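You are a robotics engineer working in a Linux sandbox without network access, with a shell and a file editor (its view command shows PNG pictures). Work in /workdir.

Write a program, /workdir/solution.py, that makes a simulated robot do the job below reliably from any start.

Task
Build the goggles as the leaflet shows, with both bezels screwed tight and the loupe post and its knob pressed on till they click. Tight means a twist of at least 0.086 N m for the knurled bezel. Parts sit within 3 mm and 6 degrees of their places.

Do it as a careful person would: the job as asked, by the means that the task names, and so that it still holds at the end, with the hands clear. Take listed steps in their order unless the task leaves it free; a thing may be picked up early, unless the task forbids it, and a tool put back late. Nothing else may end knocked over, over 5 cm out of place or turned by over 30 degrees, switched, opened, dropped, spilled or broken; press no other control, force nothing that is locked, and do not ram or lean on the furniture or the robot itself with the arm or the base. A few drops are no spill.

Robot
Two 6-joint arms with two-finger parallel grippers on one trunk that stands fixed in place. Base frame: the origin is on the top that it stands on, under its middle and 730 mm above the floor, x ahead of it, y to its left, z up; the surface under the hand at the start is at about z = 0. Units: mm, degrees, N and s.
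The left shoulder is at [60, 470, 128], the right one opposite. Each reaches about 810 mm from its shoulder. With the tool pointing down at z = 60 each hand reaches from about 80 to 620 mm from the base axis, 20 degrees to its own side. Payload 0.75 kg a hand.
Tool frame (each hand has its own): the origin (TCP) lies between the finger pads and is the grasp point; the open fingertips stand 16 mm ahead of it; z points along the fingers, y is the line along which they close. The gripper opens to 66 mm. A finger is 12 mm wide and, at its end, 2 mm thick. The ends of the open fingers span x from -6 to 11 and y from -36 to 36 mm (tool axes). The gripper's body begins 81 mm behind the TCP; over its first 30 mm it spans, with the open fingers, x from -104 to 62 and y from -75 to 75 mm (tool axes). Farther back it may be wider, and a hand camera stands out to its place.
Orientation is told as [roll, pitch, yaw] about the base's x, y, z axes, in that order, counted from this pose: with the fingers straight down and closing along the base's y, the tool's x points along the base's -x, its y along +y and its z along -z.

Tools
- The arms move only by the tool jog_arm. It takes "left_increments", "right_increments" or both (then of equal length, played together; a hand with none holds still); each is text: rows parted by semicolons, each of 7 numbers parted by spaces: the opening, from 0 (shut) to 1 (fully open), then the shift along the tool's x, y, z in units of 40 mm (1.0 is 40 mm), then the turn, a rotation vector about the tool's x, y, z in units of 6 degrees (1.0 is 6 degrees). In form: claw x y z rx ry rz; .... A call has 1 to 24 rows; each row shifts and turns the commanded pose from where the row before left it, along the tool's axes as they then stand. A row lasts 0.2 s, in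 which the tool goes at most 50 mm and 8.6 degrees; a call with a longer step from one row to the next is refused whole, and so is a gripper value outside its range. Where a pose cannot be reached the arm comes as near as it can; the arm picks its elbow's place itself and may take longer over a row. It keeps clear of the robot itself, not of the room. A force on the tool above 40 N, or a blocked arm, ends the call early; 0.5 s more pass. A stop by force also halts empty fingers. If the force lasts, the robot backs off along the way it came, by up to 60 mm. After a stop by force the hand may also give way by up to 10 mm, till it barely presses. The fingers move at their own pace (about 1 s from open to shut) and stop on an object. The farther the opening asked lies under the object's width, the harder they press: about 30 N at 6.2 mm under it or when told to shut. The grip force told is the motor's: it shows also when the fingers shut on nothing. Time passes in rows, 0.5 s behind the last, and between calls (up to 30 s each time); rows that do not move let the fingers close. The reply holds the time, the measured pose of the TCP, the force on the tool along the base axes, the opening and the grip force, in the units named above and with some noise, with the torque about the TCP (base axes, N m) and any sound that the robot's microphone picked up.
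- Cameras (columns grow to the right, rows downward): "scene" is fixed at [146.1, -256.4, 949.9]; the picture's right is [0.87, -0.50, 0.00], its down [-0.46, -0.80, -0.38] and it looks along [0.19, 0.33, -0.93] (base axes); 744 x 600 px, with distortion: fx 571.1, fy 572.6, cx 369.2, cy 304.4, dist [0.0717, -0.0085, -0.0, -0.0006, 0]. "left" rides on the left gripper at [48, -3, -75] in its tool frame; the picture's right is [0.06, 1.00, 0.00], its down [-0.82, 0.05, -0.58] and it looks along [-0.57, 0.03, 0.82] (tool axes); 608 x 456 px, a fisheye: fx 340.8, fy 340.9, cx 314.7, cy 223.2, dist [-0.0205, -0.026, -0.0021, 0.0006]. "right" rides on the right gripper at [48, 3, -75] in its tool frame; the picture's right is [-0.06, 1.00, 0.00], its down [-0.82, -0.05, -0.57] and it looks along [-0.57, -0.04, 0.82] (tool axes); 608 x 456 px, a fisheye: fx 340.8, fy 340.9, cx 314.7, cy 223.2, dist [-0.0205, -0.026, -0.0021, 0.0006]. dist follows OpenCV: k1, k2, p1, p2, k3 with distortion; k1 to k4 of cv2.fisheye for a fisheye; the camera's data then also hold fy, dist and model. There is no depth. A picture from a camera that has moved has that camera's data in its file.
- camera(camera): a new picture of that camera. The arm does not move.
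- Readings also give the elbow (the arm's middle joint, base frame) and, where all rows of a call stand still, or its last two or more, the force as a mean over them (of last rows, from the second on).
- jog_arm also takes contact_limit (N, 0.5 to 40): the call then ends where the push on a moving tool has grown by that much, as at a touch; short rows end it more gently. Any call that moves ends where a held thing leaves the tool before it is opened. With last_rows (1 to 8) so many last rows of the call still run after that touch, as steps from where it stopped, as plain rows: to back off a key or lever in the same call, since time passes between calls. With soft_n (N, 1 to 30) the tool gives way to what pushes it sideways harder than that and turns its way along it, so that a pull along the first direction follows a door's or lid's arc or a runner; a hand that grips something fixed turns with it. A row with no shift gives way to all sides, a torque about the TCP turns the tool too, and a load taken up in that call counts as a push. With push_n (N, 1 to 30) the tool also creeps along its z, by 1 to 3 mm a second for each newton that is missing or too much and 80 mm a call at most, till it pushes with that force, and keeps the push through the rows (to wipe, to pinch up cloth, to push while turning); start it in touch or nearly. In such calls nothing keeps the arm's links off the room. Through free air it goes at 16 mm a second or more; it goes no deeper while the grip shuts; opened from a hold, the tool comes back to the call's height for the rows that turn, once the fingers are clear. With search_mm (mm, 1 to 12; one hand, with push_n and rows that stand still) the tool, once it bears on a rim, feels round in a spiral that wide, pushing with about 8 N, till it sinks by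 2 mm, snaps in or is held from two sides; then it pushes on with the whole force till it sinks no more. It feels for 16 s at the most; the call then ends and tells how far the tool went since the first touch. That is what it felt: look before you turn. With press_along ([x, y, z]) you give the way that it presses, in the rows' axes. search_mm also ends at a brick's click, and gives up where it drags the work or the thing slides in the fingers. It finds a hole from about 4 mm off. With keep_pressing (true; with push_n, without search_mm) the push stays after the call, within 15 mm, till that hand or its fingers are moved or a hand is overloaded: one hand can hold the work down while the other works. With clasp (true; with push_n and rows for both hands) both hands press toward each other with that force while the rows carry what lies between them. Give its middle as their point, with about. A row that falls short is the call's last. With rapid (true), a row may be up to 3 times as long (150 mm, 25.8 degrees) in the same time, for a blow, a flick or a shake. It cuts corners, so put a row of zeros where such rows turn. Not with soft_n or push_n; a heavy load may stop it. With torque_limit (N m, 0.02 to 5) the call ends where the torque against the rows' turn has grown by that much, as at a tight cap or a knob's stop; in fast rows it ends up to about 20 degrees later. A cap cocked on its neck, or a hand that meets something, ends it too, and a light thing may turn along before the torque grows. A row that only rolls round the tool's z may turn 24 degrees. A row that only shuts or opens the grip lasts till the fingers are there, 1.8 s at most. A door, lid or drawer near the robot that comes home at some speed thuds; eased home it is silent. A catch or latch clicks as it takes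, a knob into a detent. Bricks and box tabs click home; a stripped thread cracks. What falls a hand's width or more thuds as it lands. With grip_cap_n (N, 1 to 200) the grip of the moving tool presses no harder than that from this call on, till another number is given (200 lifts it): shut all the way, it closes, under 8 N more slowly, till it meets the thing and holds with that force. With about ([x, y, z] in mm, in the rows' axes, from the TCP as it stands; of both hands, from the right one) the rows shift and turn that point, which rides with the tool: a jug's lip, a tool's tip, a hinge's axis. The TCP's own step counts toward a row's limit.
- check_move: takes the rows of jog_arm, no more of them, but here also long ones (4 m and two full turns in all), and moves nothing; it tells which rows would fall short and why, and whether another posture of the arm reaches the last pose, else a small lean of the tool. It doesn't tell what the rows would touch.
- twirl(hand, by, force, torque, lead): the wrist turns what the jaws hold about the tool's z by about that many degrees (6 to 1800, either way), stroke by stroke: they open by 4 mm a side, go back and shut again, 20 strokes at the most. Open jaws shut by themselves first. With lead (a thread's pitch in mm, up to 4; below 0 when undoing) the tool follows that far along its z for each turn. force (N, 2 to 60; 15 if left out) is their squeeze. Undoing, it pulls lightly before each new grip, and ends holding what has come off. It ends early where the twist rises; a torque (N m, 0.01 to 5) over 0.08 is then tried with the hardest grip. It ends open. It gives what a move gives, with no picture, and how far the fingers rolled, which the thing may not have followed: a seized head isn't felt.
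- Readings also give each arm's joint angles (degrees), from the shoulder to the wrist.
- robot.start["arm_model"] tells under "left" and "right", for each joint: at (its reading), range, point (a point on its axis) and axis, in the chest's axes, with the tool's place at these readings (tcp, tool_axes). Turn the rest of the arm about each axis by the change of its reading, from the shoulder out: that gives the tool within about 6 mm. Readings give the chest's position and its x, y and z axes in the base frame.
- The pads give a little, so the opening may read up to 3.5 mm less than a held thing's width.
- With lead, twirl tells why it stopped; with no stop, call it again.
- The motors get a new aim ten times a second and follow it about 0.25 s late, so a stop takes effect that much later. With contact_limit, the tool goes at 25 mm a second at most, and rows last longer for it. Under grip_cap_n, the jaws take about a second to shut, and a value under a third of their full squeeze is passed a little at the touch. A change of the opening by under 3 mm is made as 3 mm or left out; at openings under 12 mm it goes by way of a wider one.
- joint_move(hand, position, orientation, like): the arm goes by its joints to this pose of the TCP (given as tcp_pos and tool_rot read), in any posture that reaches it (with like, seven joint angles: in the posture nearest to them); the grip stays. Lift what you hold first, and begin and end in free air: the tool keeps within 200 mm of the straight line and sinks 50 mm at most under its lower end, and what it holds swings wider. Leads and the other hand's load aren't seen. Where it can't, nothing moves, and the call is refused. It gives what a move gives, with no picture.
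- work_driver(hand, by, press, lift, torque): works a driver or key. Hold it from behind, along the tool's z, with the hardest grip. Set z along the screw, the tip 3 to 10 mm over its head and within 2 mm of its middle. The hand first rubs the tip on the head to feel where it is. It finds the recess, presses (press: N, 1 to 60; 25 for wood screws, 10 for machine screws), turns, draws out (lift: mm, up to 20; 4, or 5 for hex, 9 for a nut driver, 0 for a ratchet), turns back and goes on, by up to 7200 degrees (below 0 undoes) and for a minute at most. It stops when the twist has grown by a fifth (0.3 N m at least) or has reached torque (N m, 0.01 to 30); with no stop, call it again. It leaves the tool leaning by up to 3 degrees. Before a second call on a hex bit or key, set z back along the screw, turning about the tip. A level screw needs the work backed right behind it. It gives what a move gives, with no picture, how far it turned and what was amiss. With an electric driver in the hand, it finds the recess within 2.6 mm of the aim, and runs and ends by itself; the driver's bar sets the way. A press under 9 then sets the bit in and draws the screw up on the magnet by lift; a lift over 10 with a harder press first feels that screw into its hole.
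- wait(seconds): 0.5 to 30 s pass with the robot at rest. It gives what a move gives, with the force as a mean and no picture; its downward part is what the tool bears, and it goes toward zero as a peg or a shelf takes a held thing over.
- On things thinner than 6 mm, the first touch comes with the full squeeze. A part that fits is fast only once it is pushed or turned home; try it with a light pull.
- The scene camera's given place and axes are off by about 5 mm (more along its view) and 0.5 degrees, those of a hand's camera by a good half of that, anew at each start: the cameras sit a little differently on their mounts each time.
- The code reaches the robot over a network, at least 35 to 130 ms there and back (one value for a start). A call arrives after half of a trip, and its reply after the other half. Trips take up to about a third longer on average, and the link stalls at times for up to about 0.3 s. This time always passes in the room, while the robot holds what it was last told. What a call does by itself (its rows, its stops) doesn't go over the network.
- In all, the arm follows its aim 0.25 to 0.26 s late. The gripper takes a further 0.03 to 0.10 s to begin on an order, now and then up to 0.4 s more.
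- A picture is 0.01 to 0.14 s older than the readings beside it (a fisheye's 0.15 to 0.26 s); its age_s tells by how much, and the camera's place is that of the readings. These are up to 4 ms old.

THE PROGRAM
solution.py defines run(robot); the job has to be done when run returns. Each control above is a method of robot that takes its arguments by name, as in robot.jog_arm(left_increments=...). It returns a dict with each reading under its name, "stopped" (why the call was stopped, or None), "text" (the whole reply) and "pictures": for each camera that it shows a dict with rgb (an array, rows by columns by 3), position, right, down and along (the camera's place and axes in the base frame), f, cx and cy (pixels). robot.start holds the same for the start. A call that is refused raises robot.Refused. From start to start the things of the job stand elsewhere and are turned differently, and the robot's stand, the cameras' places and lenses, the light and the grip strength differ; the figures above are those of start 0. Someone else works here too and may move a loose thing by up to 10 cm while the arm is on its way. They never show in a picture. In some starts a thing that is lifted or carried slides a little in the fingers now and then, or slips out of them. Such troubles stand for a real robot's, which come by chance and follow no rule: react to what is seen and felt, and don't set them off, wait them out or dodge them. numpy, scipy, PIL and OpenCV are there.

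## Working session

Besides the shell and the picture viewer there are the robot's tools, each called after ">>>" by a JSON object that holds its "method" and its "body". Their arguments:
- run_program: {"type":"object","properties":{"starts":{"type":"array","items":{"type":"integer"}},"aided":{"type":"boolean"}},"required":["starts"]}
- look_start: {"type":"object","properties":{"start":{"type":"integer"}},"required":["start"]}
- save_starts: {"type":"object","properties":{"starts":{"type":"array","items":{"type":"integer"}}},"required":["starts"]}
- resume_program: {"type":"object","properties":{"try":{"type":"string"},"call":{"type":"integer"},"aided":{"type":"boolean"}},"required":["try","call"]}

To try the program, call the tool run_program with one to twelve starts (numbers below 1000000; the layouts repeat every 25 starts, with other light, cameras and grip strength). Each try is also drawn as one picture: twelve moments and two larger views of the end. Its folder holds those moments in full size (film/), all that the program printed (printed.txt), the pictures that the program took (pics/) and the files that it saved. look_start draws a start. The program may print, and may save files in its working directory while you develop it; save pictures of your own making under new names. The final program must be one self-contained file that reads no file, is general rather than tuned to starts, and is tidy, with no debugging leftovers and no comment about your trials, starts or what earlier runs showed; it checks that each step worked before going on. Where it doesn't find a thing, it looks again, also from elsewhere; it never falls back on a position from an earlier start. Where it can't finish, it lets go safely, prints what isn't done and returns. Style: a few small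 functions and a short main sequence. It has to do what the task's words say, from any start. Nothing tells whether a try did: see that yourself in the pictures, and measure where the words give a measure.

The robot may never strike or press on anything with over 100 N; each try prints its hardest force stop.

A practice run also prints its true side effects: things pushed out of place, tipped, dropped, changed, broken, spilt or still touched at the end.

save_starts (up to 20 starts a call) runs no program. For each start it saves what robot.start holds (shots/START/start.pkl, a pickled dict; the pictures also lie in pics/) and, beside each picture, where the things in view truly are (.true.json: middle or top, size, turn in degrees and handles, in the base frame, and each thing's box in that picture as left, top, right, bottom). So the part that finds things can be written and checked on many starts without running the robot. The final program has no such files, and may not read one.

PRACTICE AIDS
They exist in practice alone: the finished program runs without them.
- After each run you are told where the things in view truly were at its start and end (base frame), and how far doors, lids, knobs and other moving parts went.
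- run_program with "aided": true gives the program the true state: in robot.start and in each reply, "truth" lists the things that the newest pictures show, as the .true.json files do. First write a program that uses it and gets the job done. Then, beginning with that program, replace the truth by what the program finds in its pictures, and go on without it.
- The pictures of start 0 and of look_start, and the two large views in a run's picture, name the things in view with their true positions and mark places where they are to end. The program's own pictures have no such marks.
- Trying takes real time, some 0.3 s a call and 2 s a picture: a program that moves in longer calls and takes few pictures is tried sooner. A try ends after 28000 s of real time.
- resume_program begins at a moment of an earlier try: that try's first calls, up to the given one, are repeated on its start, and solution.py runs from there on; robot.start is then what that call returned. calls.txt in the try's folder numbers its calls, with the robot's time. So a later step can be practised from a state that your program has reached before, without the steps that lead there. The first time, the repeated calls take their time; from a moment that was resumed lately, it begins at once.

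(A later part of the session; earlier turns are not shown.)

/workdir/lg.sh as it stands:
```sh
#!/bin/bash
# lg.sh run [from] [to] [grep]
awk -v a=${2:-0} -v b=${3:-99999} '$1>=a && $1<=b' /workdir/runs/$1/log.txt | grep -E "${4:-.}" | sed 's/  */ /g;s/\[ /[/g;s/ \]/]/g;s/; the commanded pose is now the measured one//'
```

>>> {"method": "run_program", "body": {"starts": [17,22,36,37,38,1001,1002,1003,1004,1005,1006,1007], "aided": true}}

```text
start 17: the program ran to its end; ended at 1013 s after 858 calls; force stops 0; side effects: none; picture: runs/036_start17/film.png
truly, at the start (base frame, mm): goggle frame middle [325.0, 50.0, 27.0], turned -90.0 degrees; green lens middle [350.0, -165.0, 21.0], turned -90.0 degrees; orange lens middle [415.0, 220.0, 21.0], turned -90.0 degrees; copper cog fret middle [415.0, -110.0, 21.0], turned -90.0 degrees; silver cross fret middle [350.0, 265.0, 21.0], turned -90.0 degrees; large loupe middle [436.0, 65.0, 15.0], turned -70.0 degrees; small loupe middle [505.0, 26.0, 15.0], turned 73.0 degrees; knurled bezel middle [216.0, 240.0, 15.0], turned -170.0 degrees; knurled bezel middle [183.0, -164.0, 11.0], turned 14.0 degrees; loupe post middle [440.0, -35.0, 40.0], turned -90.0 degrees; copper knob middle [502.0, 151.0, 17.0], turned -104.0 degrees; beige project board middle [370.0, 50.0, 10.0], turned -90.0 degrees; goggles leaflet middle [640.0, 50.0, 133.0], turned -90.0 degrees
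truly, at the end (base frame, mm): goggle frame middle [335.0, 51.0, 27.0], turned -97.0 degrees; green lens middle [340.0, 89.0, 41.0], turned -78.0 degrees; orange lens middle [330.0, 12.0, 41.0], turned -123.0 degrees; copper cog fret middle [340.0, 89.0, 44.0], turned -98.0 degrees; silver cross fret middle [330.0, 12.0, 44.0], turned -98.0 degrees; large loupe middle [338.0, -4.0, 56.0], turned -68.0 degrees; small loupe middle [367.0, -13.0, 69.0], turned -142.0 degrees; knurled bezel middle [340.0, 89.0, 43.0], turned 168.0 degrees; knurled bezel middle [330.0, 12.0, 43.0], turned -93.0 degrees; loupe post middle [348.0, -28.0, 54.0], turned -78.0 degrees; copper knob middle [348.0, -28.0, 83.0], turned -100.0 degrees
small loupe: the small loupe is not where it was
The goggles are built.

start 22: the program ran to its end; ended at 836 s after 704 calls; force stops 0; side effects: none; picture: runs/036_start22/film.png
truly, at the start (base frame, mm): goggle frame middle [325.0, 50.0, 27.0], turned -90.0 degrees; green lens middle [350.0, -165.0, 21.0], turned -90.0 degrees; orange lens middle [415.0, 220.0, 21.0], turned -90.0 degrees; copper cog fret middle [415.0, -110.0, 21.0], turned -90.0 degrees; silver cross fret middle [350.0, 265.0, 21.0], turned -90.0 degrees; large loupe middle [457.0, 41.0, 15.0], turned -171.0 degrees; small loupe middle [477.0, 141.0, 15.0], turned 91.0 degrees; knurled bezel middle [208.0, 241.0, 15.0], turned 159.0 degrees; knurled bezel middle [249.0, -166.0, 15.0], turned -179.0 degrees; loupe post middle [440.0, -35.0, 40.0], turned -90.0 degrees; copper knob middle [422.0, -177.0, 17.0], turned 5.0 degrees; beige project board middle [370.0, 50.0, 10.0], turned -90.0 degrees; goggles leaflet middle [640.0, 50.0,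 133.0], turned -90.0 degrees
truly, at the end (base frame, mm): goggle frame middle [330.0, 50.0, 27.0], turned -90.0 degrees; green lens middle [331.0, 89.0, 41.0], turned -53.0 degrees; orange lens middle [330.0, 12.0, 41.0], turned -116.0 degrees; copper cog fret middle [331.0, 90.0, 44.0], turned -91.0 degrees; silver cross fret middle [330.0, 12.0, 44.0], turned -90.0 degrees; large loupe middle [339.0, -3.0, 56.0], turned -61.0 degrees; small loupe middle [369.0, -9.0, 69.0], turned -134.0 degrees; knurled bezel middle [330.0, 89.0, 43.0], turned 145.0 degrees; knurled bezel middle [330.0, 11.0, 43.0], turned 173.0 degrees; loupe post middle [352.0, -27.0, 54.0], turned -84.0 degrees; copper knob middle [352.0, -27.0, 83.0], turned 29.0 degrees
right bezel: the right bezel is not where it was
The goggles are built.

start 36: the program ran to its end; ended at 781 s after 635 calls; force stops 0; side effects: none; picture: runs/036_start36/film.png
truly, at the start (base frame, mm): goggle frame middle [325.0, 50.0, 27.0], turned -90.0 degrees; green lens middle [350.0, -165.0, 21.0], turned -90.0 degrees; orange lens middle [415.0, 220.0, 21.0], turned -90.0 degrees; copper cog fret middle [415.0, -110.0, 21.0], turned -90.0 degrees; silver cross fret middle [350.0, 265.0, 21.0], turned -90.0 degrees; large loupe middle [467.0, 26.0, 15.0], turned -102.0 degrees; small loupe middle [492.0, 270.0, 15.0], turned 112.0 degrees; knurled bezel middle [231.0, 268.0, 15.0], turned -137.0 degrees; knurled bezel middle [270.0, -225.0, 15.0], turned -7.0 degrees; loupe post middle [440.0, -35.0, 40.0], turned -90.0 degrees; copper knob middle [481.0, -169.0, 17.0], turned 155.0 degrees; beige project board middle [370.0, 50.0, 10.0], turned -90.0 degrees; goggles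 leaflet middle [646.0, 34.0, 133.0], turned -90.0 degrees
truly, at the end (base frame, mm): goggle frame middle [327.0, 50.0, 27.0], turned -90.0 degrees; green lens middle [327.0, 89.0, 41.0], turned -51.0 degrees; orange lens middle [327.0, 11.0, 41.0], turned -116.0 degrees; copper cog fret middle [327.0, 89.0, 44.0], turned -91.0 degrees; silver cross fret middle [327.0, 11.0, 44.0], turned -90.0 degrees; large loupe middle [335.0, -4.0, 56.0], turned -59.0 degrees; small loupe middle [365.0, -9.0, 69.0], turned -134.0 degrees; knurled bezel middle [327.0, 89.0, 43.0], turned -164.0 degrees; knurled bezel middle [327.0, 11.0, 43.0], turned -15.0 degrees; loupe post middle [348.0, -27.0, 54.0], turned -83.0 degrees; copper knob middle [348.0, -27.0, 83.0], turned 143.0 degrees
truly, parts that move: light switch rocker turns from -7 (shut) to 7 (open) degrees: 7 at the start, 7 to 7 on the way, 7 at the end
The goggles are built.

start 37: the program ran to its end; ended at 1073 s after 845 calls; force stops 0; side effects: none; picture: runs/036_start37/film.png
truly, at the start (base frame, mm): goggle frame middle [325.0, 50.0, 27.0], turned -90.0 degrees; green lens middle [350.0, -165.0, 21.0], turned -90.0 degrees; orange lens middle [415.0, 220.0, 21.0], turned -90.0 degrees; copper cog fret middle [415.0, -110.0, 21.0], turned -90.0 degrees; silver cross fret middle [350.0, 265.0, 21.0], turned -90.0 degrees; large loupe middle [436.0, 65.0, 15.0], turned -70.0 degrees; small loupe middle [467.0, 164.0, 15.0], turned -173.0 degrees; knurled bezel middle [275.0, 225.0, 15.0], turned -90.0 degrees; knurled bezel middle [255.0, -215.0, 15.0], turned -172.0 degrees; loupe post middle [440.0, -35.0, 40.0], turned -90.0 degrees; copper knob middle [509.0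, -134.0, 17.0], turned 72.0 degrees; beige project board middle [370.0, 50.0, 10.0], turned -90.0 degrees; goggles leaflet middle [640.0, 38.0, 133.0], turned -90.0 degrees
truly, at the end (base frame, mm): goggle frame middle [324.0, 54.0, 27.0], turned -88.0 degrees; green lens middle [323.0, 93.0, 41.0], turned -72.0 degrees; orange lens middle [325.0, 15.0, 41.0], turned -116.0 degrees; copper cog fret middle [323.0, 93.0, 44.0], turned -89.0 degrees; silver cross fret middle [325.0, 15.0, 44.0], turned -88.0 degrees; large loupe middle [335.0, 0.0, 56.0], turned -59.0 degrees; small loupe middle [365.0, -5.0, 69.0], turned -132.0 degrees; knurled bezel middle [323.0, 93.0, 43.0], turned -109.0 degrees; knurled bezel middle [325.0, 15.0, 43.0], turned 172.0 degrees; loupe post middle [348.0, -22.0, 54.0], turned -82.0 degrees; copper knob middle [348.0, -22.0, 83.0], turned 46.0 degrees
left bezel: stopped in row 1 (left hand): the held thing left the tool; the commanded pose is now the measured one
The goggles are built.

start 38: the program ran to its end; ended at 957 s after 834 calls; force stops 0; side effects: none; picture: runs/036_start38/film.png
truly, at the start (base frame, mm): goggle frame middle [325.0, 50.0, 27.0], turned -90.0 degrees; green lens middle [350.0, -165.0, 21.0], turned -90.0 degrees; orange lens middle [415.0, 220.0, 21.0], turned -90.0 degrees; copper cog fret middle [415.0, -110.0, 21.0], turned -90.0 degrees; silver cross fret middle [350.0, 265.0, 21.0], turned -90.0 degrees; large loupe middle [436.0, 65.0, 15.0], turned -70.0 degrees; small loupe middle [497.0, -133.0, 15.0], turned -8.0 degrees; knurled bezel middle [218.0, 236.0, 15.0], turned 1.0 degrees; knurled bezel middle [197.0, -129.0, 13.0], turned -68.0 degrees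; loupe post middle [440.0, -35.0, 40.0], turned -90.0 degrees; copper knob middle [500.0, 169.0, 17.0], turned -144.0 degrees; beige project board middle [370.0, 50.0, 10.0], turned -90.0 degrees; goggles leaflet middle [640.0, 50.0, 133.0], turned -90.0 degrees
truly, at the end (base frame, mm): goggle frame middle [324.0, 50.0, 27.0], turned -90.0 degrees; green lens middle [324.0, 88.0, 41.0], turned -43.0 degrees; orange lens middle [324.0, 11.0, 41.0], turned -115.0 degrees; copper cog fret middle [324.0, 88.0, 44.0], turned -92.0 degrees; silver cross fret middle [324.0, 11.0, 44.0], turned -91.0 degrees; large loupe middle [333.0, -4.0, 56.0], turned -62.0 degrees; small loupe middle [363.0, -10.0, 69.0], turned -135.0 degrees; knurled bezel middle [324.0, 89.0, 43.0], turned -14.0 degrees; knurled bezel middle [324.0, 11.0, 43.0], turned -35.0 degrees; loupe post middle [345.0, -27.0, 54.0], turned -84.0 degrees; copper knob middle [345.0, -27.0, 83.0], turned 152.0 degrees
The goggles are built.

start 1001: the program ran to its end; ended at 666 s after 534 calls; force stops 0; side effects: none; picture: runs/036_start1001/film.png
truly, at the start (base frame, mm): goggle frame middle [325.0, 50.0, 27.0], turned -90.0 degrees; green lens middle [350.0, -165.0, 21.0], turned -90.0 degrees; orange lens middle [415.0, 220.0, 21.0], turned -90.0 degrees; copper cog fret middle [415.0, -110.0, 21.0], turned -90.0 degrees; silver cross fret middle [350.0, 265.0, 21.0], turned -90.0 degrees; large loupe middle [436.0, 65.0, 15.0], turned -70.0 degrees; small loupe middle [444.0, 291.0, 15.0], turned 11.0 degrees; knurled bezel middle [78.0, 150.0, 6.0], turned -73.0 degrees; knurled bezel middle [259.0, -207.0, 15.0], turned 50.0 degrees; loupe post middle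 [440.0, -35.0, 40.0], turned -90.0 degrees; copper knob middle [211.0, -118.0, 17.0], turned -135.0 degrees; beige project board middle [370.0, 50.0, 10.0], turned -90.0 degrees; goggles leaflet middle [642.0, 69.0, 133.0], turned -90.0 degrees
truly, at the end (base frame, mm): goggle frame middle [325.0, 50.0, 27.0], turned -90.0 degrees; green lens middle [251.0, 39.0, 14.0], turned -126.0 degrees; orange lens middle [390.0, -10.0, 11.0], turned -86.0 degrees; copper cog fret middle [267.0, 16.0, 11.0], turned -128.0 degrees; silver cross fret middle [284.0, 291.0, 33.0], turned -66.0 degrees; large loupe middle [407.0, 86.0, 12.0], turned -96.0 degrees; small loupe middle [317.0, 123.0, 20.0], turned 5.0 degrees; knurled bezel middle [393.0, -188.0, 15.0], turned 105.0 degrees; knurled bezel middle [285.0, -228.0, 39.0], turned 77.0 degrees; loupe post middle [245.0, -54.0, 16.0], turned 53.0 degrees; copper knob middle [356.0, 130.0, 18.0], turned -75.0 degrees

start 1002: the program ran to its end; ended at 579 s after 496 calls; force stops 0; side effects: none; picture: runs/036_start1002/film.png
truly, at the start (base frame, mm): goggle frame middle [325.0, 50.0, 27.0], turned -90.0 degrees; green lens middle [350.0, -165.0, 21.0], turned -90.0 degrees; orange lens middle [415.0, 220.0, 21.0], turned -90.0 degrees; copper cog fret middle [415.0, -110.0, 21.0], turned -90.0 degrees; silver cross fret middle [350.0, 265.0, 21.0], turned -90.0 degrees; large loupe middle [455.0, 37.0, 15.0], turned -3.0 degrees; small loupe middle [479.0, -111.0, 15.0], turned -110.0 degrees; knurled bezel middle [275.0, 225.0, 15.0], turned -90.0 degrees; knurled bezel middle [241.0, -208.0, 15.0], turned -128.0 degrees; loupe post middle [440.0, -35.0, 40.0], turned -90.0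 degrees; copper knob middle [485.0, -177.0, 17.0], turned -17.0 degrees; beige project board middle [370.0, 50.0, 10.0], turned -90.0 degrees; goggles leaflet middle [640.0, 50.0, 133.0], turned -90.0 degrees
truly, at the end (base frame, mm): goggle frame middle [325.0, 50.0, 27.0], turned -90.0 degrees; green lens middle [275.0, 45.0, 11.0], turned 172.0 degrees; orange lens middle [282.0, 289.0, 33.0], turned -162.0 degrees; copper cog fret middle [459.0, 32.0, 19.0], turned -107.0 degrees; silver cross fret middle [217.0, -126.0, 11.0], turned -45.0 degrees; large loupe middle [457.0, 34.0, 15.0], turned 3.0 degrees; small loupe middle [329.0, 15.0, 36.0], turned -158.0 degrees; knurled bezel middle [348.0, 27.0, 36.0], turned -95.0 degrees; knurled bezel middle [239.0, -47.0, 38.0], turned -162.0 degrees; loupe post middle [409.0, 115.0, 16.0], turned -18.0 degrees; copper knob middle [364.0, 136.0, 17.0], turned -39.0 degrees
large loupe stopped in row 1 (left hand): the held thing left the tool; the commanded pose is now the measured one

start 1003: the program ran to its end; ended at 611 s after 497 calls; force stops 0; side effects: none; picture: runs/036_start1003/film.png
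truly, at the start (base frame, mm): goggle frame middle [325.0, 33.0, 27.0], turned -90.0 degrees; green lens middle [350.0, -182.0, 21.0], turned -90.0 degrees; orange lens middle [415.0, 203.0, 21.0], turned -90.0 degrees; copper cog fret middle [415.0, -127.0, 21.0], turned -90.0 degrees; silver cross fret middle [350.0, 248.0, 21.0], turned -90.0 degrees; large loupe middle [449.0, 49.0, 15.0], turned -74.0 degrees; small loupe middle [331.0, 322.0, 15.0], turned -77.0 degrees; knurled bezel middle [250.0, 250.0, 15.0], turned 171.0 degrees; knurled bezel middle [130.0, -92.0, 6.0], turned 135.0 degrees; loupe post middle [440.0, -52.0, 40.0], turned -90.0 degrees; copper knob middle [244.0, -211.0, 17.0], turned -10.0 degrees; beige project board middle [370.0, 33.0, 10.0], turned -90.0 degrees; goggles leaflet middle [648.0, 30.0, 133.0], turned -89.0 degrees
truly, at the end (base frame, mm): goggle frame middle [325.0, 33.0, 27.0], turned -90.0 degrees; green lens middle [287.0, -230.0, 32.0], turned -18.0 degrees; orange lens middle [218.0, 32.0, 11.0], turned 120.0 degrees; copper cog fret middle [293.0, 64.0, 31.0], turned -72.0 degrees; silver cross fret middle [225.0, 113.0, 11.0], turned 150.0 degrees; large loupe middle [466.0, 50.0, 42.0], turned -97.0 degrees; small loupe middle [367.0, 56.0, 19.0], turned -122.0 degrees; knurled bezel middle [258.0, 320.0, 15.0], turned 171.0 degrees; knurled bezel middle [227.0, -108.0, 15.0], turned -69.0 degrees; loupe post middle [286.0, -70.0, 16.0], turned 178.0 degrees; copper knob middle [314.0, 71.0, 18.0], turned 75.0 degrees
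left bezel the left bezel is not where it was

start 1004: the program ran to its end; ended at 632 s after 516 calls; force stops 0; side effects: none; picture: runs/036_start1004/film.png
truly, at the start (base frame, mm): goggle frame middle [325.0, 50.0, 27.0], turned -90.0 degrees; green lens middle [350.0, -165.0, 21.0], turned -90.0 degrees; orange lens middle [415.0, 220.0, 21.0], turned -90.0 degrees; copper cog fret middle [415.0, -110.0, 21.0], turned -90.0 degrees; silver cross fret middle [350.0, 265.0, 21.0], turned -90.0 degrees; large loupe middle [436.0, 65.0, 15.0], turned -70.0 degrees; small loupe middle [510.0, 184.0, 15.0], turned -101.0 degrees; knurled bezel middle [196.0, 249.0, 13.0], turned -38.0 degrees; knurled bezel middle [203.0, -181.0, 15.0], turned -42.0 degrees; loupe post middle [440.0, -35.0, 40.0], turned -90.0 degrees; copper knob middle [302.0, -230.0, 17.0], turned -104.0 degrees; beige project board middle [370.0, 50.0, 10.0], turned -90.0 degrees; goggles leaflet middle [644.0, 109.0, 133.0], turned -91.0 degrees
truly, at the end (base frame, mm): goggle frame middle [325.0, 50.0, 27.0], turned -90.0 degrees; green lens middle [398.0, -214.0, 32.0], turned -17.0 degrees; orange lens middle [391.0, 105.0, 11.0], turned -34.0 degrees; copper cog fret middle [226.0, -117.0, 11.0], turned 64.0 degrees; silver cross fret middle [237.0, 128.0, 33.0], turned -102.0 degrees; large loupe middle [276.0, -50.0, 12.0], turned 0.0 degrees; small loupe middle [461.0, 78.0, 12.0], turned 99.0 degrees; knurled bezel middle [242.0, 214.0, 39.0], turned -102.0 degrees; knurled bezel middle [204.0, -180.0, 15.0], turned -42.0 degrees; loupe post middle [231.0, 40.0, 16.0], turned -91.0 degrees; copper knob middle [302.0, -230.0, 17.0], turned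 -104.0 degrees
knob the right hand meets something
right bezel stopped in row 5 (right hand): the held thing left the tool; the commanded pose is now the measured one

start 1005: the program ran to its end; ended at 591 s after 493 calls; force stops 0; side effects: none; picture: runs/036_start1005/film.png
truly, at the start (base frame, mm): goggle frame middle [325.0, 50.0, 27.0], turned -90.0 degrees; green lens middle [350.0, -165.0, 21.0], turned -90.0 degrees; orange lens middle [415.0, 220.0, 21.0], turned -90.0 degrees; copper cog fret middle [415.0, -110.0, 21.0], turned -90.0 degrees; silver cross fret middle [350.0, 265.0, 21.0], turned -90.0 degrees; large loupe middle [436.0, 65.0, 15.0], turned -70.0 degrees; small loupe middle [473.0, 191.0, 15.0], turned 102.0 degrees; knurled bezel middle [192.0, 248.0, 12.0], turned 109.0 degrees; knurled bezel middle [182.0, -125.0, 11.0], turned 104.0 degrees; loupe post middle [440.0, -35.0, 40.0], turned -90.0 degrees; copper knob middle [488.0, 37.0, 17.0], turned 97.0 degrees; beige project board middle [370.0, 50.0, 10.0], turned -90.0 degrees; goggles leaflet middle [640.0, 50.0, 133.0], turned -90.0 degrees
truly, at the end (base frame, mm): goggle frame middle [325.0, 50.0, 27.0], turned -90.0 degrees; green lens middle [382.0, 56.0, 11.0], turned 175.0 degrees; orange lens middle [263.0, 36.0, 11.0], turned -168.0 degrees; copper cog fret middle [398.0, -197.0, 11.0], turned 8.0 degrees; silver cross fret middle [301.0, 68.0, 31.0], turned -76.0 degrees; large loupe middle [223.0, 121.0, 23.0], turned 180.0 degrees; small loupe middle [316.0, 265.0, 12.0], turned -47.0 degrees; knurled bezel middle [216.0, 133.0, 15.0], turned 93.0 degrees; knurled bezel middle [246.0, -132.0, 38.0], turned 30.0 degrees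; loupe post middle [252.0, -54.0, 16.0], turned 53.0 degrees; copper knob middle [299.0, -32.0, 17.0], turned 102.0 degrees
left bezel stopped in row 9 (left hand): the held thing left the tool; the commanded pose is now the measured one

start 1006: the program ran to its end; ended at 662 s after 515 calls; force stops 0; side effects: none; picture: runs/036_start1006/film.png
truly, at the start (base frame, mm): goggle frame middle [325.0, 50.0, 27.0], turned -90.0 degrees; green lens middle [350.0, -165.0, 21.0], turned -90.0 degrees; orange lens middle [415.0, 220.0, 21.0], turned -90.0 degrees; copper cog fret middle [415.0, -110.0, 21.0], turned -90.0 degrees; silver cross fret middle [350.0, 265.0, 21.0], turned -90.0 degrees; large loupe middle [450.0, 106.0, 15.0], turned 13.0 degrees; small loupe middle [500.0, 216.0, 15.0], turned -95.0 degrees; knurled bezel middle [242.0, 258.0, 15.0], turned -27.0 degrees; knurled bezel middle [470.0, -191.0, 15.0], turned 73.0 degrees; loupe post middle [440.0, -35.0, 40.0], turned -90.0 degrees; copper knob middle [439.0, 156.0, 17.0], turned 99.0 degrees; beige project board middle [370.0, 50.0, 10.0], turned -90.0 degrees; goggles leaflet middle [641.0, 42.0, 133.0], turned -90.0 degrees
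truly, at the end (base frame, mm): goggle frame middle [325.0, 50.0, 27.0], turned -90.0 degrees; green lens middle [303.0, -225.0, 11.0], turned 12.0 degrees; orange lens middle [238.0, 38.0, 32.0], turned 101.0 degrees; copper cog fret middle [303.0, 95.0, 47.0], turned -66.0 degrees; silver cross fret middle [465.0, 49.0, 33.0], turned -102.0 degrees; large loupe middle [288.0, -132.0, 15.0], turned -173.0 degrees; small loupe middle [267.0, 131.0, 12.0], turned 0.0 degrees; knurled bezel middle [334.0, 48.0, 51.0], turned -28.0 degrees; knurled bezel middle [430.0, 97.0, 15.0], turned 107.0 degrees; loupe post middle [247.0, -53.0, 16.0], turned 54.0 degrees; copper knob middle [439.0, 156.0, 17.0], turned 99.0 degrees
knob the left hand meets something

start 1007: the program ran to its end; ended at 686 s after 554 calls; force stops 0; side effects: none; picture: runs/036_start1007/film.png
truly, at the start (base frame, mm): goggle frame middle [325.0, 50.0, 27.0], turned -90.0 degrees; green lens middle [350.0, -165.0, 21.0], turned -90.0 degrees; orange lens middle [415.0, 220.0, 21.0], turned -90.0 degrees; copper cog fret middle [415.0, -110.0, 21.0], turned -90.0 degrees; silver cross fret middle [350.0, 265.0, 21.0], turned -90.0 degrees; large loupe middle [447.0, 50.0, 15.0], turned 55.0 degrees; small loupe middle [495.0, 222.0, 15.0], turned 165.0 degrees; knurled bezel middle [100.0, 117.0, 6.0], turned -21.0 degrees; knurled bezel middle [242.0, -172.0, 15.0], turned 119.0 degrees; loupe post middle [440.0, -35.0, 40.0], turned -90.0 degrees; copper knob middle [505.0, 136.0, 17.0], turned -154.0 degrees; beige project board middle [370.0, 50.0, 10.0], turned -90.0 degrees; goggles leaflet middle [640.0, 50.0, 133.0], turned -90.0 degrees
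truly, at the end (base frame, mm): goggle frame middle [325.0, 50.0, 27.0], turned -90.0 degrees; green lens middle [418.0, 121.0, 33.0], turned -6.0 degrees; orange lens middle [219.0, -49.0, 11.0], turned 15.0 degrees; copper cog fret middle [305.0, 301.0, 11.0], turned -168.0 degrees; silver cross fret middle [221.0, 26.0, 11.0], turned 0.0 degrees; large loupe middle [202.0, -134.0, 14.0], turned 46.0 degrees; small loupe middle [214.0, 195.0, 8.0], turned -143.0 degrees; knurled bezel middle [312.0, -225.0, 15.0], turned -16.0 degrees; knurled bezel middle [343.0, 57.0, 51.0], turned 93.0 degrees; loupe post middle [238.0, 136.0, 16.0], turned 150.0 degrees; copper knob middle [505.0, 136.0, 17.0], turned -154.0 degrees
knob the right hand meets something
```

```bash
cd /workdir; for s in 1004 1006 1007; do grep -A8 "## knob" runs/036_start$s/log.txt | sed 's/  */ /g' | cut -c1-170; done; ./lg.sh 036_start17 0 9999 "==|see frame|PINCH|TWIST|lower|TROUBLE|plan" | cut -c1-150
```

```text
175 ## knob side
175 plan knob lean 0>90 ('right', 'hold 36', ['yaw 95 tilt -36 side 0', 'yaw 12 tilt 54 side -0']) 3s
181 see knob 0.61 moved [-1.04 0.59 -0.1 -0.01 -0.01 -0.14] own [-0.02 -0.07 0.96 -0.23 0.13]
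182 settle 0 [0.34 0.78 1.81] ang [ 0.4 -0.26 -0.24] F 1.8
184 see knob 0.54 moved [-0.03 0.32 0.11 0.01 0.02 -0.62] own [-0.05 -0.06 1.22 0.09 0.53]
187 settle 3 [0.3 0.37 2.14] ang [ 1. -0.13 -1.1 ] F 14.3
187 TROUBLE lib.Trouble: the right hand meets something
193 ## right bezel side
193 plan right bezel lean 18>90 ('right', 'hold 52', ['yaw -12 tilt -34 side 3', 'yaw 60 tilt 38 side 0']) 3s
129 ## knob drop
129 plan knob lean 0>104 ('left', 'hold 52', ['yaw -97 tilt 52 side 0', 'yaw 96 tilt -52 side 0']) 2s
136 see knob 0.54 moved [ 1.12 -0.31 0.16 0.02 0.01 -0.56] own [ 0.06 -0.31 0.28 0.29 0.1 ]
137 settle 0 [0.36 0.8 0.45] ang [0.13 0.2 0.19] F 2.0
139 see knob 0.48 moved [ 0.27 1.81 -0.22 -0.01 -0. 0.05] own [-0.15 0.29 -0.56 0.01 0.11]
152 settle 13 [0.9 1.18 2.31] ang [-1.47 0.13 -1.31] F 14.9
152 TROUBLE lib.Trouble: the left hand meets something
158 ## small loupe side
158 plan small loupe lean 0>90 None 0s
323 ## knob drop
323 plan knob lean 0>104 ('right', 'hold 52', ['yaw 61 tilt 52 side -0', 'yaw 96 tilt -52 side 0']) 1s
329 see knob 0.58 moved [-0.16 1.69 0.02 0.01 0.04 -0.58] own [ 0.05 0.21 -1.13 -0.36 0.48]
331 settle 1 [-0.03 0.22 1.14] ang [ 0.3 -0.29 -0.02] F 2.8
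333 see knob 0.59 moved [-2.21 -3.41 0.14 0. -0.02 -0. ] own [ 0.01 0.01 -0.2 -0.05 -0.08]
359 settle 26 [0.13 0.55 2.32] ang [ 0.08 0.21 -0.08] F 15.0
359 TROUBLE lib.Trouble: the right hand meets something
429 TRUE green lens [418.0, 121.0, 33.0] [48.0, 48.0, 4.0] -6.0 90
443 TRUE orange lens [219.0, -49.0, 11.0] [48.0, 48.0, 4.0] 15.0 180
50 == 0 green lens t=719
50 plan green lens lean 0>0 ('right', 'hold 14', ['yaw 48 tilt 14 side 0', 'yaw 72 tilt 14 side -0']) 3s
81 see frame 0.7 moved [-4.81 -0.66 0.35 0.04 0.02 -3.08] own [0.17 -0.01 0.6 -0.15 0.1]
96 see frame 0.73 moved [4.14 0.22 -0.08 -0.06 -0.02 2.88] own [-0.16 -0.13 0.65 -0.54 0.03]
96 see frame 0.75 moved [0.34 0.1 0.02 -0.02 0.03 0.1] own [0.28 0.05 0.15 -0.14 0.35]
96 == 1 orange lens t=816
96 plan orange lens lean 0>0 ('left', 'hold 0', ['yaw -35 tilt -0 side -0', 'yaw -60 tilt 0 side -0']) 1s
120 see frame 0.73 moved [0.34 0.77 0.03 0.06 0. 0.] own [-0.05 -0.04 0.39 -0.2 0.35]
130 see frame 0.75 moved [-0.06 -0.12 -0.13 0.02 -0.04 0.08] own [0.03 0.01 -0.16 -0.05 -0.06]
130 see frame 0.73 moved [-0.1 0.17 0.01 0.03 -0.01 0.08] own [-0.04 0.26 -0.04 0.17 -0.04]
130 == 2 cog fret t=882
130 plan cog fret lean 0>0 ('right', 'hold 14', ['yaw 60 tilt 14 side -0', 'yaw 60 tilt 14 side -0']) 1s
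154 see frame 0.69 moved [-0.96 -0.9 0.03 0.01 0.06 -0.31] own [0.03 0.05 -0.11 0.19 0.22]
167 see frame 0.74 moved [0.2 -0.02 0.07 -0.01 0.01 -0.] own [-0.09 -0.01 0.18 0.09 0.28]
167 see frame 0.71 moved [1.48 0. -0.01 -0.05 -0.12 0.52] own [0.3 -0.1 0.46 -0.3 -0.75]
167 == 3 cross fret t=951
167 plan cross fret lean 0>0 ('left', 'hold 0', ['yaw -48 tilt -0 side 0', 'yaw -48 tilt 0 side 0']) 1s
190 see frame 0.69 moved [-0.54 0.95 -0.03 0.04 0.11 -0.51] own [-0.05 -0.02 0.07 0.06 0.3]
211 see frame 0.74 moved [-0.06 0.04 0.06 -0.01 -0.02 0.05] own [-0.04 -0.02 0.23 0.01 0.16]
211 see frame 0.74 moved [-0.19 -0.32 -0.04 0.02 0.01 0.13] own [-0.13 -0.45 -0.24 -0. 0.08]
211 PINCH (np.float64(0.0), np.float64(0.0), 37.5) 207.37 60 46.4
218 see frame 0.68 moved [-0.21 -0.53 -0.03 -0.01 -0.08 -0.07] own [0.08 0.03 -0.04 0.12 -0.28]
245 see frame 0.69 moved [-0.21 0.13 0.05 0.01 0.07 0.16] own [-0.01 -0. 0.12 0.12 0.11]
245 see frame 0.65 moved [0.19 -0.21 -0. 0.01 0.01 -0.06] own [0.16 -0.25 0.05 0.06 0.06]
245 TWIST -7.17
252 see frame 0.78 moved [0.43 0.78 0.08 0.02 0.03 0.12] own [-0.12 -0.01 0.47 0.38 0.54]
276 see frame 0.72 moved [0.05 0.09 -0.14 -0.04 -0.06 -0.19] own [-0. 0.01 -0.02 0.13 0.02]
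276 see frame 0.76 moved [-0.19 -0.2 0.03 0.03 -0.02 0.06] own [-0.13 -0.29 0.06 0.21 -0.13]
276 == 4 left bezel t=1146
276 plan left bezel lean 0>0 ('left', 'hold 0', ['yaw -60 tilt 0 side -0', 'yaw -60 tilt -0 side 0']) 0s
298 see frame 0.62 moved [0.64 0.08 -0.07 0.07 0.04 0.08] own [-0.06 0.14 -0.18 0.72 0.22]
308 lower True 9 [0. 0.04 -2.58] ang [-0.29 -0.25 0.05] F 1.1
318 see frame 0.66 moved [-0.03 -0.9 -0.05 -0.15 -0.08 -0.3] own [0.14 -0.1 -0.31 -0.11 -0.31]
318 see frame 0.74 moved [0.06 0.2 -0.12 -0.02 -0.02 0.02] own [0.22 0.09 -0.44 -0.11 -0.1]
332 see frame 0.72 moved [-0.23 0.2 -0.01 0.06 0.11 -0.14] own [-0.04 0.07 -0.82 0.24 0.27]
374 see frame 0.7 moved [8.34 0.37 0.1 -0.01 -0.14 -5.33] own [0.28 0.03 -0.52 0.18 -0.9]
374 see frame 0.64 moved [-0.24 0.18 -0. 0.01 -0.08 -0.11] own [0.03 0.3 0.05 0.21 -0.75]
374 == 5 right bezel t=1560
374 plan right bezel lean 11>0 ('right', 'hold 0', ['yaw 157 tilt -10 side -3', 'yaw 66 tilt 0 side -0']) 0s
397 see frame 0.56 moved [-0.84 -0.53 -0.12 0.04 0.15 -0.04] own [0.2 0.29 -1.04 0.45 -0.32]
421 lower True 23 [-0.34 0.12 -2.5] ang [-0.02 -0.56 0.02] F 0.3
432 see frame 0.59 moved [-0.23 0.25 0.07 -0.03 -0.04 -0.23] own [0.27 0.25 -0.79 0.29 -0.58]
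432 see frame 0.6 moved [-0.09 0.11 -0.11 -0.02 -0.05 0.05] own [0.26 0.1 -0.37 -0.04 -0.36]
444 see frame 0.64 moved [0.2 -0.4 0.2 0.03 0.14 -0.11] own [-0.05 0.06 -0.3 0.19 0.09]
476 see frame 0.57 moved [-3.67 0.22 0.02 -0.05 -0.12 -1.15] own [0.2 0.03 -0.24 -0.02 -0.89]
476 see frame 0.59 moved [-0.17 -0.07 -0.16 0.02 -0.02 -0.12] own [0.12 0.22 -0.95 0.33 -0.17]
476 == 6 loupe post t=1922
476 plan loupe post lean 0>0 ('right', 'hold 7', ['yaw 48 tilt 7 side -0', 'yaw 64 tilt 7 side -0']) 1s
497 see frame 0.64 moved [-0.12 -0.51 0.19 0.02 0.07 0.14] own [0.14 0.1 -0.16 0.2 -0.36]
510 lower True 12 [-0.04 0.16 -2.1] ang [0.06 -0.51 0.19] F 2.3
526 see frame 0.63 moved [0.08 0.34 -0.06 -0.02 0.01 -0.12] own [0.13 0.25 -0.5 0.18 -0.33]
526 see frame 0.64 moved [0.13 0.13 -0.05 -0.01 -0.05 0.04] own [0.37 0.17 -0.21 0. -0.43]
526 == 7 large loupe t=2043
526 plan large loupe lean 0>0 ('left', 'hold 7', ['yaw -58 tilt 7 side 0', 'yaw -56 tilt 7 side 0']) 1s
554 see frame 0.63 moved [-0.01 0.79 0.1 0.01 0.02 0.22] own [0.12 -0.01 -0.23 0.01 -0.32]
565 lower True 10 [0.45 0.12 -2.59] ang [-0.2 -0.01 0.13] F 0.3
577 see frame 0.67 moved [-0.01 0.1 -0.03 0.03 0.01 0.14] own [0.07 0.15 -0.42 0.37 -0.17]
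577 see frame 0.66 moved [-0.09 -0.18 -0.01 0.01 -0.01 -0.1] own [-0.07 -0.11 -0.05 0.12 -0.03]
577 == 8 small loupe t=2142
577 plan small loupe lean 0>0 None 0s
577 plan small loupe lean 0>0 ('left', 'hold 14', ['yaw -72 tilt 14 side 0', 'yaw -72 tilt 14 side 0']) 1s
613 == 7 large loupe t=2205
624 see frame 0.61 moved [0.33 -0.57 0.1 -0.02 0.02 -0.18] own [0.06 0.03 -0.02 0.11 -0.18]
624 see frame 0.63 moved [0.13 -0.11 -0.02 0.01 -0. -0.02] own [0.12 -0.08 -0.07 0.07 -0.01]
624 == 8 small loupe t=2223
624 plan small loupe lean 0>0 ('right', 'hold 7', ['yaw -0 tilt 7 side 0', 'yaw 145 tilt 7 side -0']) 1s
630 TROUBLE lib.Trouble: the small loupe is not where it was
636 == 7 large loupe t=2246
646 see frame 0.6 moved [-0. -0.17 -0.07 -0. -0. 0.05] own [0.08 0.19 -0.39 0.22 -0.19]
646 see frame 0.61 moved [0.09 0.03 0.01 0.02 0. -0.03] own [0.08 0.06 0.02 0.12 0.01]
646 == 8 small loupe t=2261
696 plan small loupe lean 0>0 ('left', 'hold 7', ['yaw -173 tilt 7 side 0', 'yaw -23 tilt 7 side 0']) 1s
718 see frame 0.61 moved [-0.38 0.34 0.33 -0.19 0.03 0.18] own [0.13 0.23 -0.77 0.3 -0.]
726 lower True 7 [0.36 0.55 -5.05] ang [-0.05 0.27 0.34] F 1.1
737 see frame 0.62 moved [0.01 -0.09 0.09 -0.01 -0.03 -0.09] own [0.13 0.04 -0.17 0.02 -0.31]
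737 see frame 0.59 moved [-0.17 -0.02 -0.01 0.02 0. 0.12] own [-0.21 0.11 -0.22 0.28 0.04]
737 == 7 large loupe t=2454
748 see frame 0.6 moved [0.2 -0.79 0.03 0. 0.02 -0.2] own [0.05 0.04 -0.12 0.08 -0.14]
748 see frame 0.61 moved [0.2 0.15 -0.09 -0.02 -0.01 -0.03] own [0.21 0.21 -0.33 -0.06 -0.02]
748 == 9 knob t=2472
748 plan knob lean 0>0 ('left', 'hold 7', ['yaw -71 tilt 7 side 0', 'yaw -68 tilt 7 side 0']) 0s
768 see frame 0.66 moved [-0.3 0.52 0.1 0.01 0.03 0.29] own [0.01 0.06 -0.06 0.12 -0.04]
778 lower True 9 [0.4 0.03 -2.89] ang [0.05 -0.46 -0.08] F 0.6
789 see frame 0.65 moved [0.13 -0.15 -0.01 -0.02 0.02 0.05] own [0.02 -0. -0.09 -0.02 -0.02]
789 see frame 0.62 moved [0.03 0.17 -0.03 -0.01 -0.05 -0.08] own [0.21 0.27 -0.27 0.02 -0.42]
802 see frame 0.58 moved [0.02 -0.79 0.1 0.06 0.04 0.13] own [0.01 0.12 0.09 0.33 -0.02]
832 see frame 0.58 moved [0.4 0.11 0.05 -0.09 -0.04 -0.12] own [0.08 -0.26 0.5 -0.32 -0.39]
832 see frame 0.6 moved [0.17 -0.07 0.02 -0.06 -0.03 -0.07] own [0.33 -0.25 0.48 -0.37 -0.25]
832 == 7 large loupe t=2689
841 see frame 0.58 moved [-0.18 -0.17 0. 0.07 0.04 0.15] own [0.02 -0.13 0.46 -0.17 -0.22]
841 see frame 0.6 moved [0.1 0.18 -0.01 -0.05 -0.03 -0.06] own [0.15 0.18 0.06 -0.23 -0.19]
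841 == 8 small loupe t=2704
851 see frame 0.59 moved [0.06 -0.1 -0.09 0.1 0.07 -0.15] own [-0. 0.01 0.03 0.03 0.03]
851 see frame 0.59 moved [-0. 0.07 0. -0.02 0.01 -0.02] own [0.01 0.05 0.05 -0.1 0.04]
```

```bash
cd /workdir; for s in 22 36 37 38; do echo $s; ./lg.sh 036_start$s 0 9999 "INSPECT|PINCH|TWIST|lower|TROUBLE" | cut -c1-100; done; for s in 37; do ./lg.sh 036_start$s 0 9999 | grep -A8 TWIST | cut -c1-130; done
```

```text
22
93 INSPECT green lens 0.81 [0.22 -0.16 0.32 0.] [-0.03 -0.22 -0.16 -0.26 -0.18]
143 INSPECT orange lens 0.77 [0.47 -0.03 2.48 0.] [0.38 0.27 -0.03 -2.27 1.]
180 INSPECT cog fret 0.78 [0.3 -0.6 1.01 -0.43] [0. 0.3 -0.6 -0.65 0.86]
214 INSPECT cross fret 0.72 [0.4 0.4 1.33 -0.09] [-0.12 0.38 0.4 1.3 -0.24]
242 lower True 6 [0.46 -0.58 -2.7] ang [-0.22 -0.59 -0.01] F 1.8
252 INSPECT left bezel 0.7 [0.17 3.88 0.43 0.] [0.02 0.17 3.88 -0.15 -0.4]
304 INSPECT left bezel 0.67 [0.16 1.04 0.64 0.] [0.06 0.14 1.04 -0.45 -0.46]
311 TROUBLE lib.Trouble: the right bezel is not where it was
398 lower True 7 [0.31 0.85 -2.16] ang [-0.05 -0.71 -0.09] F 0.7
409 INSPECT right bezel 0.7 [0.11 3.61 1.07 0.] [0.05 0.1 3.61 -0.38 -1.]
451 INSPECT right bezel 0.67 [0.23 0.87 0.82 0.] [-0.1 0.2 0.87 0.76 -0.29]
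488 lower True 11 [-0.11 0.09 -3.73] ang [-0.02 -0.09 0.03] F 1.5
504 INSPECT loupe post 0.62 [0.38 0.89 0.41 0.] [-0.13 0.35 0.89 -0.03 -0.41]
543 lower True 14 [0.33 0.23 -2.37] ang [0.02 -0.09 0.14] F 2.1
555 INSPECT large loupe 0.72 [0.32 2.02 3.51 0.41] [-0.25 0.19 2.02 1.47 -3.19]
584 lower True 6 [0.1 -0.03 -2.04] ang [-0.18 0.08 0.02] F 0.9
595 INSPECT small loupe 0.71 [0.18 1.87 2.74 1.5] [-0.05 -0.18 1.87 1.15 -2.49]
606 INSPECT large loupe 0.72 [0.31 0.77 2.45 -0.49] [-0.3 0.1 0.77 -1.52 -1.92]
631 lower True 4 [-0.43 -0.14 -3.24] ang [0.13 0.46 -0.01] F 1.6
642 INSPECT knob 0.58 [0.43 1.76 1.49 0.] [-0.33 0.28 1.76 0.8 1.25]
678 INSPECT knob 0.55 [0.41 1.91 4.02 0.] [0.22 0.35 1.91 -0.04 -4.02]
687 INSPECT large loupe 0.71 [0.42 1.05 2.32 -0.76] [-0.41 0.05 1.05 -1.55 -1.72]
697 INSPECT small loupe 0.7 [0.23 1.52 1.05 1.35] [-0.16 -0.17 1.52 0.62 -0.85]
36
86 INSPECT green lens 0.79 [0.34 -0.92 1.68 0.] [0.09 0.33 -0.92 1.65 -0.29]
130 INSPECT orange lens 0.84 [0.11 0.27 1.19 0.] [-0.1 -0.02 0.27 1.12 -0.39]
181 INSPECT cog fret 0.61 [0.3 0.65 1.43 -0.5] [0.28 -0.11 0.65 1.34 0.5]
216 INSPECT cross fret 0.81 [0.25 0.88 1.33 0.25] [0.04 0.25 0.88 0.34 -1.44]
245 lower True 6 [-0.57 0.1 -2.49] ang [-0.02 -0.15 0.13] F 1.7
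255 INSPECT left bezel 0.69 [0.22 4.31 0.52 0.] [-0.01 0.22 4.31 0.31 0.41]
298 INSPECT left bezel 0.71 [0.11 1.01 0.21 0.] [0.1 0.04 1.01 -0.21 0.03]
330 lower True 8 [-0.09 -0.3 -3.35] ang [-0.02 -0.55 0.03] F -0.6
341 INSPECT right bezel 0.7 [0.29 3.66 0.51 0.] [0.04 0.29 3.66 -0.09 -0.5]
398 INSPECT right bezel 0.7 [0.32 0.63 0.64 0.] [0. 0.32 0.63 0.51 0.39]
426 lower True 6 [-0.41 -0.32 -8.19] ang [0.13 -0.11 -0.1] F 1.4
441 INSPECT loupe post 0.6 [0.51 0.43 0.16 0.] [0.15 0.49 0.43 -0.12 0.11]
467 lower True 5 [-0.05 0.96 -3.17] ang [0.07 -0.26 0.11] F 2.8
481 INSPECT large loupe 0.71 [0.32 1.87 2.73 0.06] [-0.32 0. 1.87 -0.94 -2.56]
511 lower True 6 [0. 0.15 -3.87] ang [-0.21 0.16 0.29] F 1.4
522 INSPECT small loupe 0.7 [0.37 3.2 2.51 1.07] [-0.08 -0.36 3.2 0.19 -2.5]
533 INSPECT large loupe 0.71 [0.52 0.91 2.68 0.46] [-0.35 0.38 0.91 -2.08 -1.69]
560 lower True 8 [-0.29 0.06 -5.14] ang [-0.07 -0.06 0.07] F 1.6
571 INSPECT knob 0.53 [0.48 2.59 0.73 0.] [-0.12 0.46 2.59 0.52 -0.51]
609 INSPECT knob 0.51 [0.36 1.13 1.7 0.] [-0.28 0.23 1.13 -0.69 1.55]
618 INSPECT large loupe 0.71 [0.44 1.34 1.79 0.22] [-0.4 0.18 1.34 -0.61 -1.69]
628 INSPECT small loupe 0.75 [0.4 1.81 1.33 1.54] [-0.37 -0.15 1.81 0.83 -1.03]
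37
92 INSPECT green lens 0.88 [0.02 -0.37 0.92 0.] [0.02 0.01 -0.37 -0.69 -0.6]
134 INSPECT orange lens 0.79 [0.23 0.05 0.29 0.] [-0.17 0.15 0.05 -0.18 0.23]
179 INSPECT cog fret 0.77 [0.28 -0.24 1.13 7.3] [-0.11 0.26 -0.24 1.08 -0.34]
179 TWIST 7.3
210 INSPECT cog fret 0.8 [0.39 0.32 1.37 2.68] [0.02 0.39 0.32 1.29 -0.45]
210 TWIST 2.68
243 INSPECT cog fret 0.79 [0.4 0.23 0.83 -0.21] [-0.4 0.07 0.23 0.88 0.08]
279 INSPECT cross fret 0.8 [0.1 0.03 0.85 8.88] [-0.09 0.02 0.03 0.4 -0.75]
279 TWIST 8.88
303 INSPECT cross fret 0.78 [0.29 -0.06 0.74 0.2] [-0.27 0.1 -0.06 -0.79 -0.24]
319 TROUBLE lib.Trouble: stopped in row 1 (left hand): the held thing left the tool
404 lower True 7 [0.22 -0.24 -3.72] ang [0.04 -0.67 -0.1] F 1.1
414 INSPECT left bezel 0.72 [0.07 3.74 0.1 0.] [0.07 0.02 3.74 0.03 -0.09]
456 INSPECT left bezel 0.69 [0.15 0.73 0.46 0.] [0.05 -0.14 0.73 -0.41 -0.22]
483 lower True 4 [-0.06 0.02 -2.91] ang [0.01 0.07 -0.06] F 0.9
494 INSPECT right bezel 0.72 [0.05 3.7 0.55 0.] [-0.04 0.03 3.7 0.43 -0.35]
541 INSPECT right bezel 0.71 [0.06 0.71 1.22 0.] [0.05 0.03 0.71 0.75 -0.96]
571 lower True 9 [-0.65 -0.48 -5.26] ang [0.13 0.09 -0.03] F 1.4
588 INSPECT loupe post 0.64 [0.31 1.17 0.67 0.] [-0.06 0.3 1.17 0.5 -0.44]
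622 lower True 11 [0.12 0.27 -2.61] ang [-0.1 0. 0.11] F 1.4
635 INSPECT large loupe 0.68 [0.48 1.71 4.29 -0.13] [-0.2 0.43 1.71 -0.31 -4.28]
680 lower True 19 [0.25 -0.37 -3.3] ang [0.09 -0.55 -0.] F 0.4
691 INSPECT small loupe 0.73 [0.09 1.75 2.04 0.24] [-0.08 0.04 1.75 0.64 -1.93]
702 INSPECT large loupe 0.66 [0.26 1.19 3.26 -2.79] [-0.03 -0.26 1.19 3.03 -1.19]
702 PINCH [-0. 0.01 42.8] -60.0 66 33.2
725 INSPECT large loupe 0.76 [0.29 1.2 0.96 0.] [0.29 0.05 1.2 0.43 -0.86]
736 INSPECT small loupe 0.7 [0.23 2.64 2.85 1.25] [0.09 -0.21 2.64 0.24 -2.84]
769 lower True 5 [-0.21 0.22 -3.05] ang [0.02 -0.01 0.19] F 2.5
780 INSPECT knob 0.59 [0.53 1.74 2.02 0.] [-0.08 0.53 1.74 1.28 1.56]
819 INSPECT knob 0.59 [0.43 0.39 2.22 0.] [-0.42 -0.1 0.39 -1.05 1.96]
828 INSPECT large loupe 0.75 [0.28 1.4 2.21 -0.98] [-0.28 -0. 1.4 -1.41 -1.7]
838 INSPECT small loupe 0.71 [0.26 1.9 1.22 0.83] [0.13 -0.22 1.9 0.53 -1.1]
38
94 INSPECT green lens 0.82 [0.06 -0.43 0.98 0.] [0.06 0.01 -0.43 0.98 0.]
130 INSPECT orange lens 0.77 [0.55 0.66 3.38 0.] [-0.27 0.49 0.66 -3.38 0.01]
167 INSPECT cog fret 0.74 [0.54 -0.94 0.95 -5.57] [-0.09 0.53 -0.94 0.78 0.63]
167 TWIST -5.57
200 INSPECT cog fret 0.74 [0.4 0.66 1.08 -4.81] [0.13 -0.38 0.66 0.63 -0.96]
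200 TWIST -4.81
241 INSPECT cog fret 0.77 [0.31 0.71 1.16 -1.32] [-0.25 -0.19 0.71 0.77 0.86]
297 INSPECT cross fret 0.8 [0.4 0.87 1.27 -6.34] [-0.08 0.4 0.87 0.98 -0.98]
297 TWIST -6.34
328 INSPECT cross fret 0.78 [0.44 0.56 1.11 -2.58] [-0.27 0.35 0.56 0.29 -1.19]
328 TWIST -2.58
354 INSPECT cross fret 0.79 [0.19 0.96 1.33 -0.25] [-0.16 -0.11 0.96 1.31 0.24]
389 lower True 12 [-0.72 0.08 -2.18] ang [-0.06 -0.09 0.52] F 1.7
399 INSPECT left bezel 0.71 [0.2 4.16 0.8 0.] [-0.07 0.19 4.16 0.77 0.22]
442 INSPECT left bezel 0.7 [0.29 1.08 0.19 0.] [-0.11 0.27 1.08 -0.13 0.14]
487 lower True 19 [-0.66 -0.71 -5.8] ang [0.05 -0.14 0.06] F -1.7
497 INSPECT right bezel 0.72 [0.29 3.71 0.2 0.] [-0.09 0.27 3.71 -0.11 0.16]
542 INSPECT right bezel 0.69 [0.32 0.75 0.84 0.] [-0.15 0.28 0.75 0.67 -0.51]
580 lower True 12 [-0.31 -0.51 -3.74] ang [0.18 -0.01 -0.03] F 0.7
596 INSPECT loupe post 0.7 [0.59 0.58 0.25 0.] [-0.17 0.57 0.58 0.14 -0.21]
651 lower True 31 [0.16 0.53 -5.79] ang [-0.1 -0.34 0.23] F 1.3
663 INSPECT large loupe 0.71 [0.37 2.41 3.83 -0.58] [-0.34 0.15 2.41 -0.09 -3.83]
699 lower True 4 [-0.13 0.02 -3.88] ang [0.1 0.33 0.02] F 1.4
711 INSPECT small loupe 0.74 [0.5 1.58 2.29 0.58] [-0.24 -0.44 1.58 0.52 -2.23]
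721 INSPECT large loupe 0.71 [0.45 1.03 2.22 -1.58] [-0.42 0.17 1.03 -0.88 -2.03]
758 lower False 11 [1.12 -0.05 -0.66] ang [0.16 -0.7 -0.1] F 6.7
771 INSPECT knob 0.64 [0.58 2.29 1.37 0.] [-0.24 0.53 2.29 1.37 0.03]
808 INSPECT knob 0.64 [0.27 1.63 3.05 0.] [-0.24 0.13 1.63 -1.15 -2.83]
817 INSPECT large loupe 0.68 [0.58 -1.35 0.62 -2.43] [-0.51 0.28 -1.35 0.28 0.55]
827 INSPECT small loupe 0.74 [0.33 2.01 1.09 0.74] [-0.21 -0.25 2.01 0.3 -1.04]
179 TWIST 7.3
186 see frame 0.79 moved [0.28 0.23 -0.03 0.03 -0. 0.08] own [-0.02 -0. 0.05 0.28 0.1]
200 settle 13 [-0.12 -0.45 0.74] ang [0.07 0.09 -0.] F 1.4
201 push 3 went [1.95 -2.09 -2.53] F 7.2
210 see frame 0.77 moved [0.07 -0.32 -0.03 -0.07 -0.04 0.05] own [0.04 0.02 0.01 0.02 -0.16]
210 see frame 0.78 moved [-0.04 0.11 -0.01 0.02 -0.04 0.06] own [0.05 0.2 -0.13 0.12 -0.27]
210 INSPECT cog fret 0.8 [0.39 0.32 1.37 2.68] [0.02 0.39 0.32 1.29 -0.45]
210 TWIST 2.68
216 see frame 0.79 moved [-0.26 -0.08 -0. -0.02 0.06 -0.14] own [0.02 -0.01 -0.03 -0. -0.04]
233 settle 16 [0.22 -0.34 -0.01] ang [-0.03 0.08 0.16] F 0.8
234 push 3 went [0.74 -1.89 -1.62] F 6.3
243 see frame 0.78 moved [0.09 -0.13 0.06 0. -0. -0.] own [0. 0.02 0.1 -0.01 -0.05]
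243 see frame 0.78 moved [-0.01 0.19 -0.02 0.01 -0.02 0.08] own [0.05 0.22 -0.1 0.08 -0.13]
243 INSPECT cog fret 0.79 [0.4 0.23 0.83 -0.21] [-0.4 0.07 0.23 0.88 0.08]
243 DONE cog fret
243 == 3 cross fret t=1093
--
279 TWIST 8.88
285 see frame 0.78 moved [-0.08 0.09 0.04 0. 0.01 0.06] own [-0.04 0.03 0.01 0.17 0.14]
293 settle 7 [0.3 -0.15 0.56] ang [0.05 0.38 -0.12] F 1.7
294 push 3 went [0.33 -1.49 -2.05] F 1.0
303 see frame 0.76 moved [-0.13 0.05 0.07 0.01 0. 0.03] own [-0.04 0.03 0.21 0.23 0.16]
303 see frame 0.75 moved [0.06 -0.12 -0.01 -0.06 -0.01 -0.09] own [0. -0.11 0.1 -0.33 -0.03]
303 INSPECT cross fret 0.78 [0.29 -0.06 0.74 0.2] [-0.27 0.1 -0.06 -0.79 -0.24]
303 DONE cross fret
303 == 4 left bezel t=1234
```

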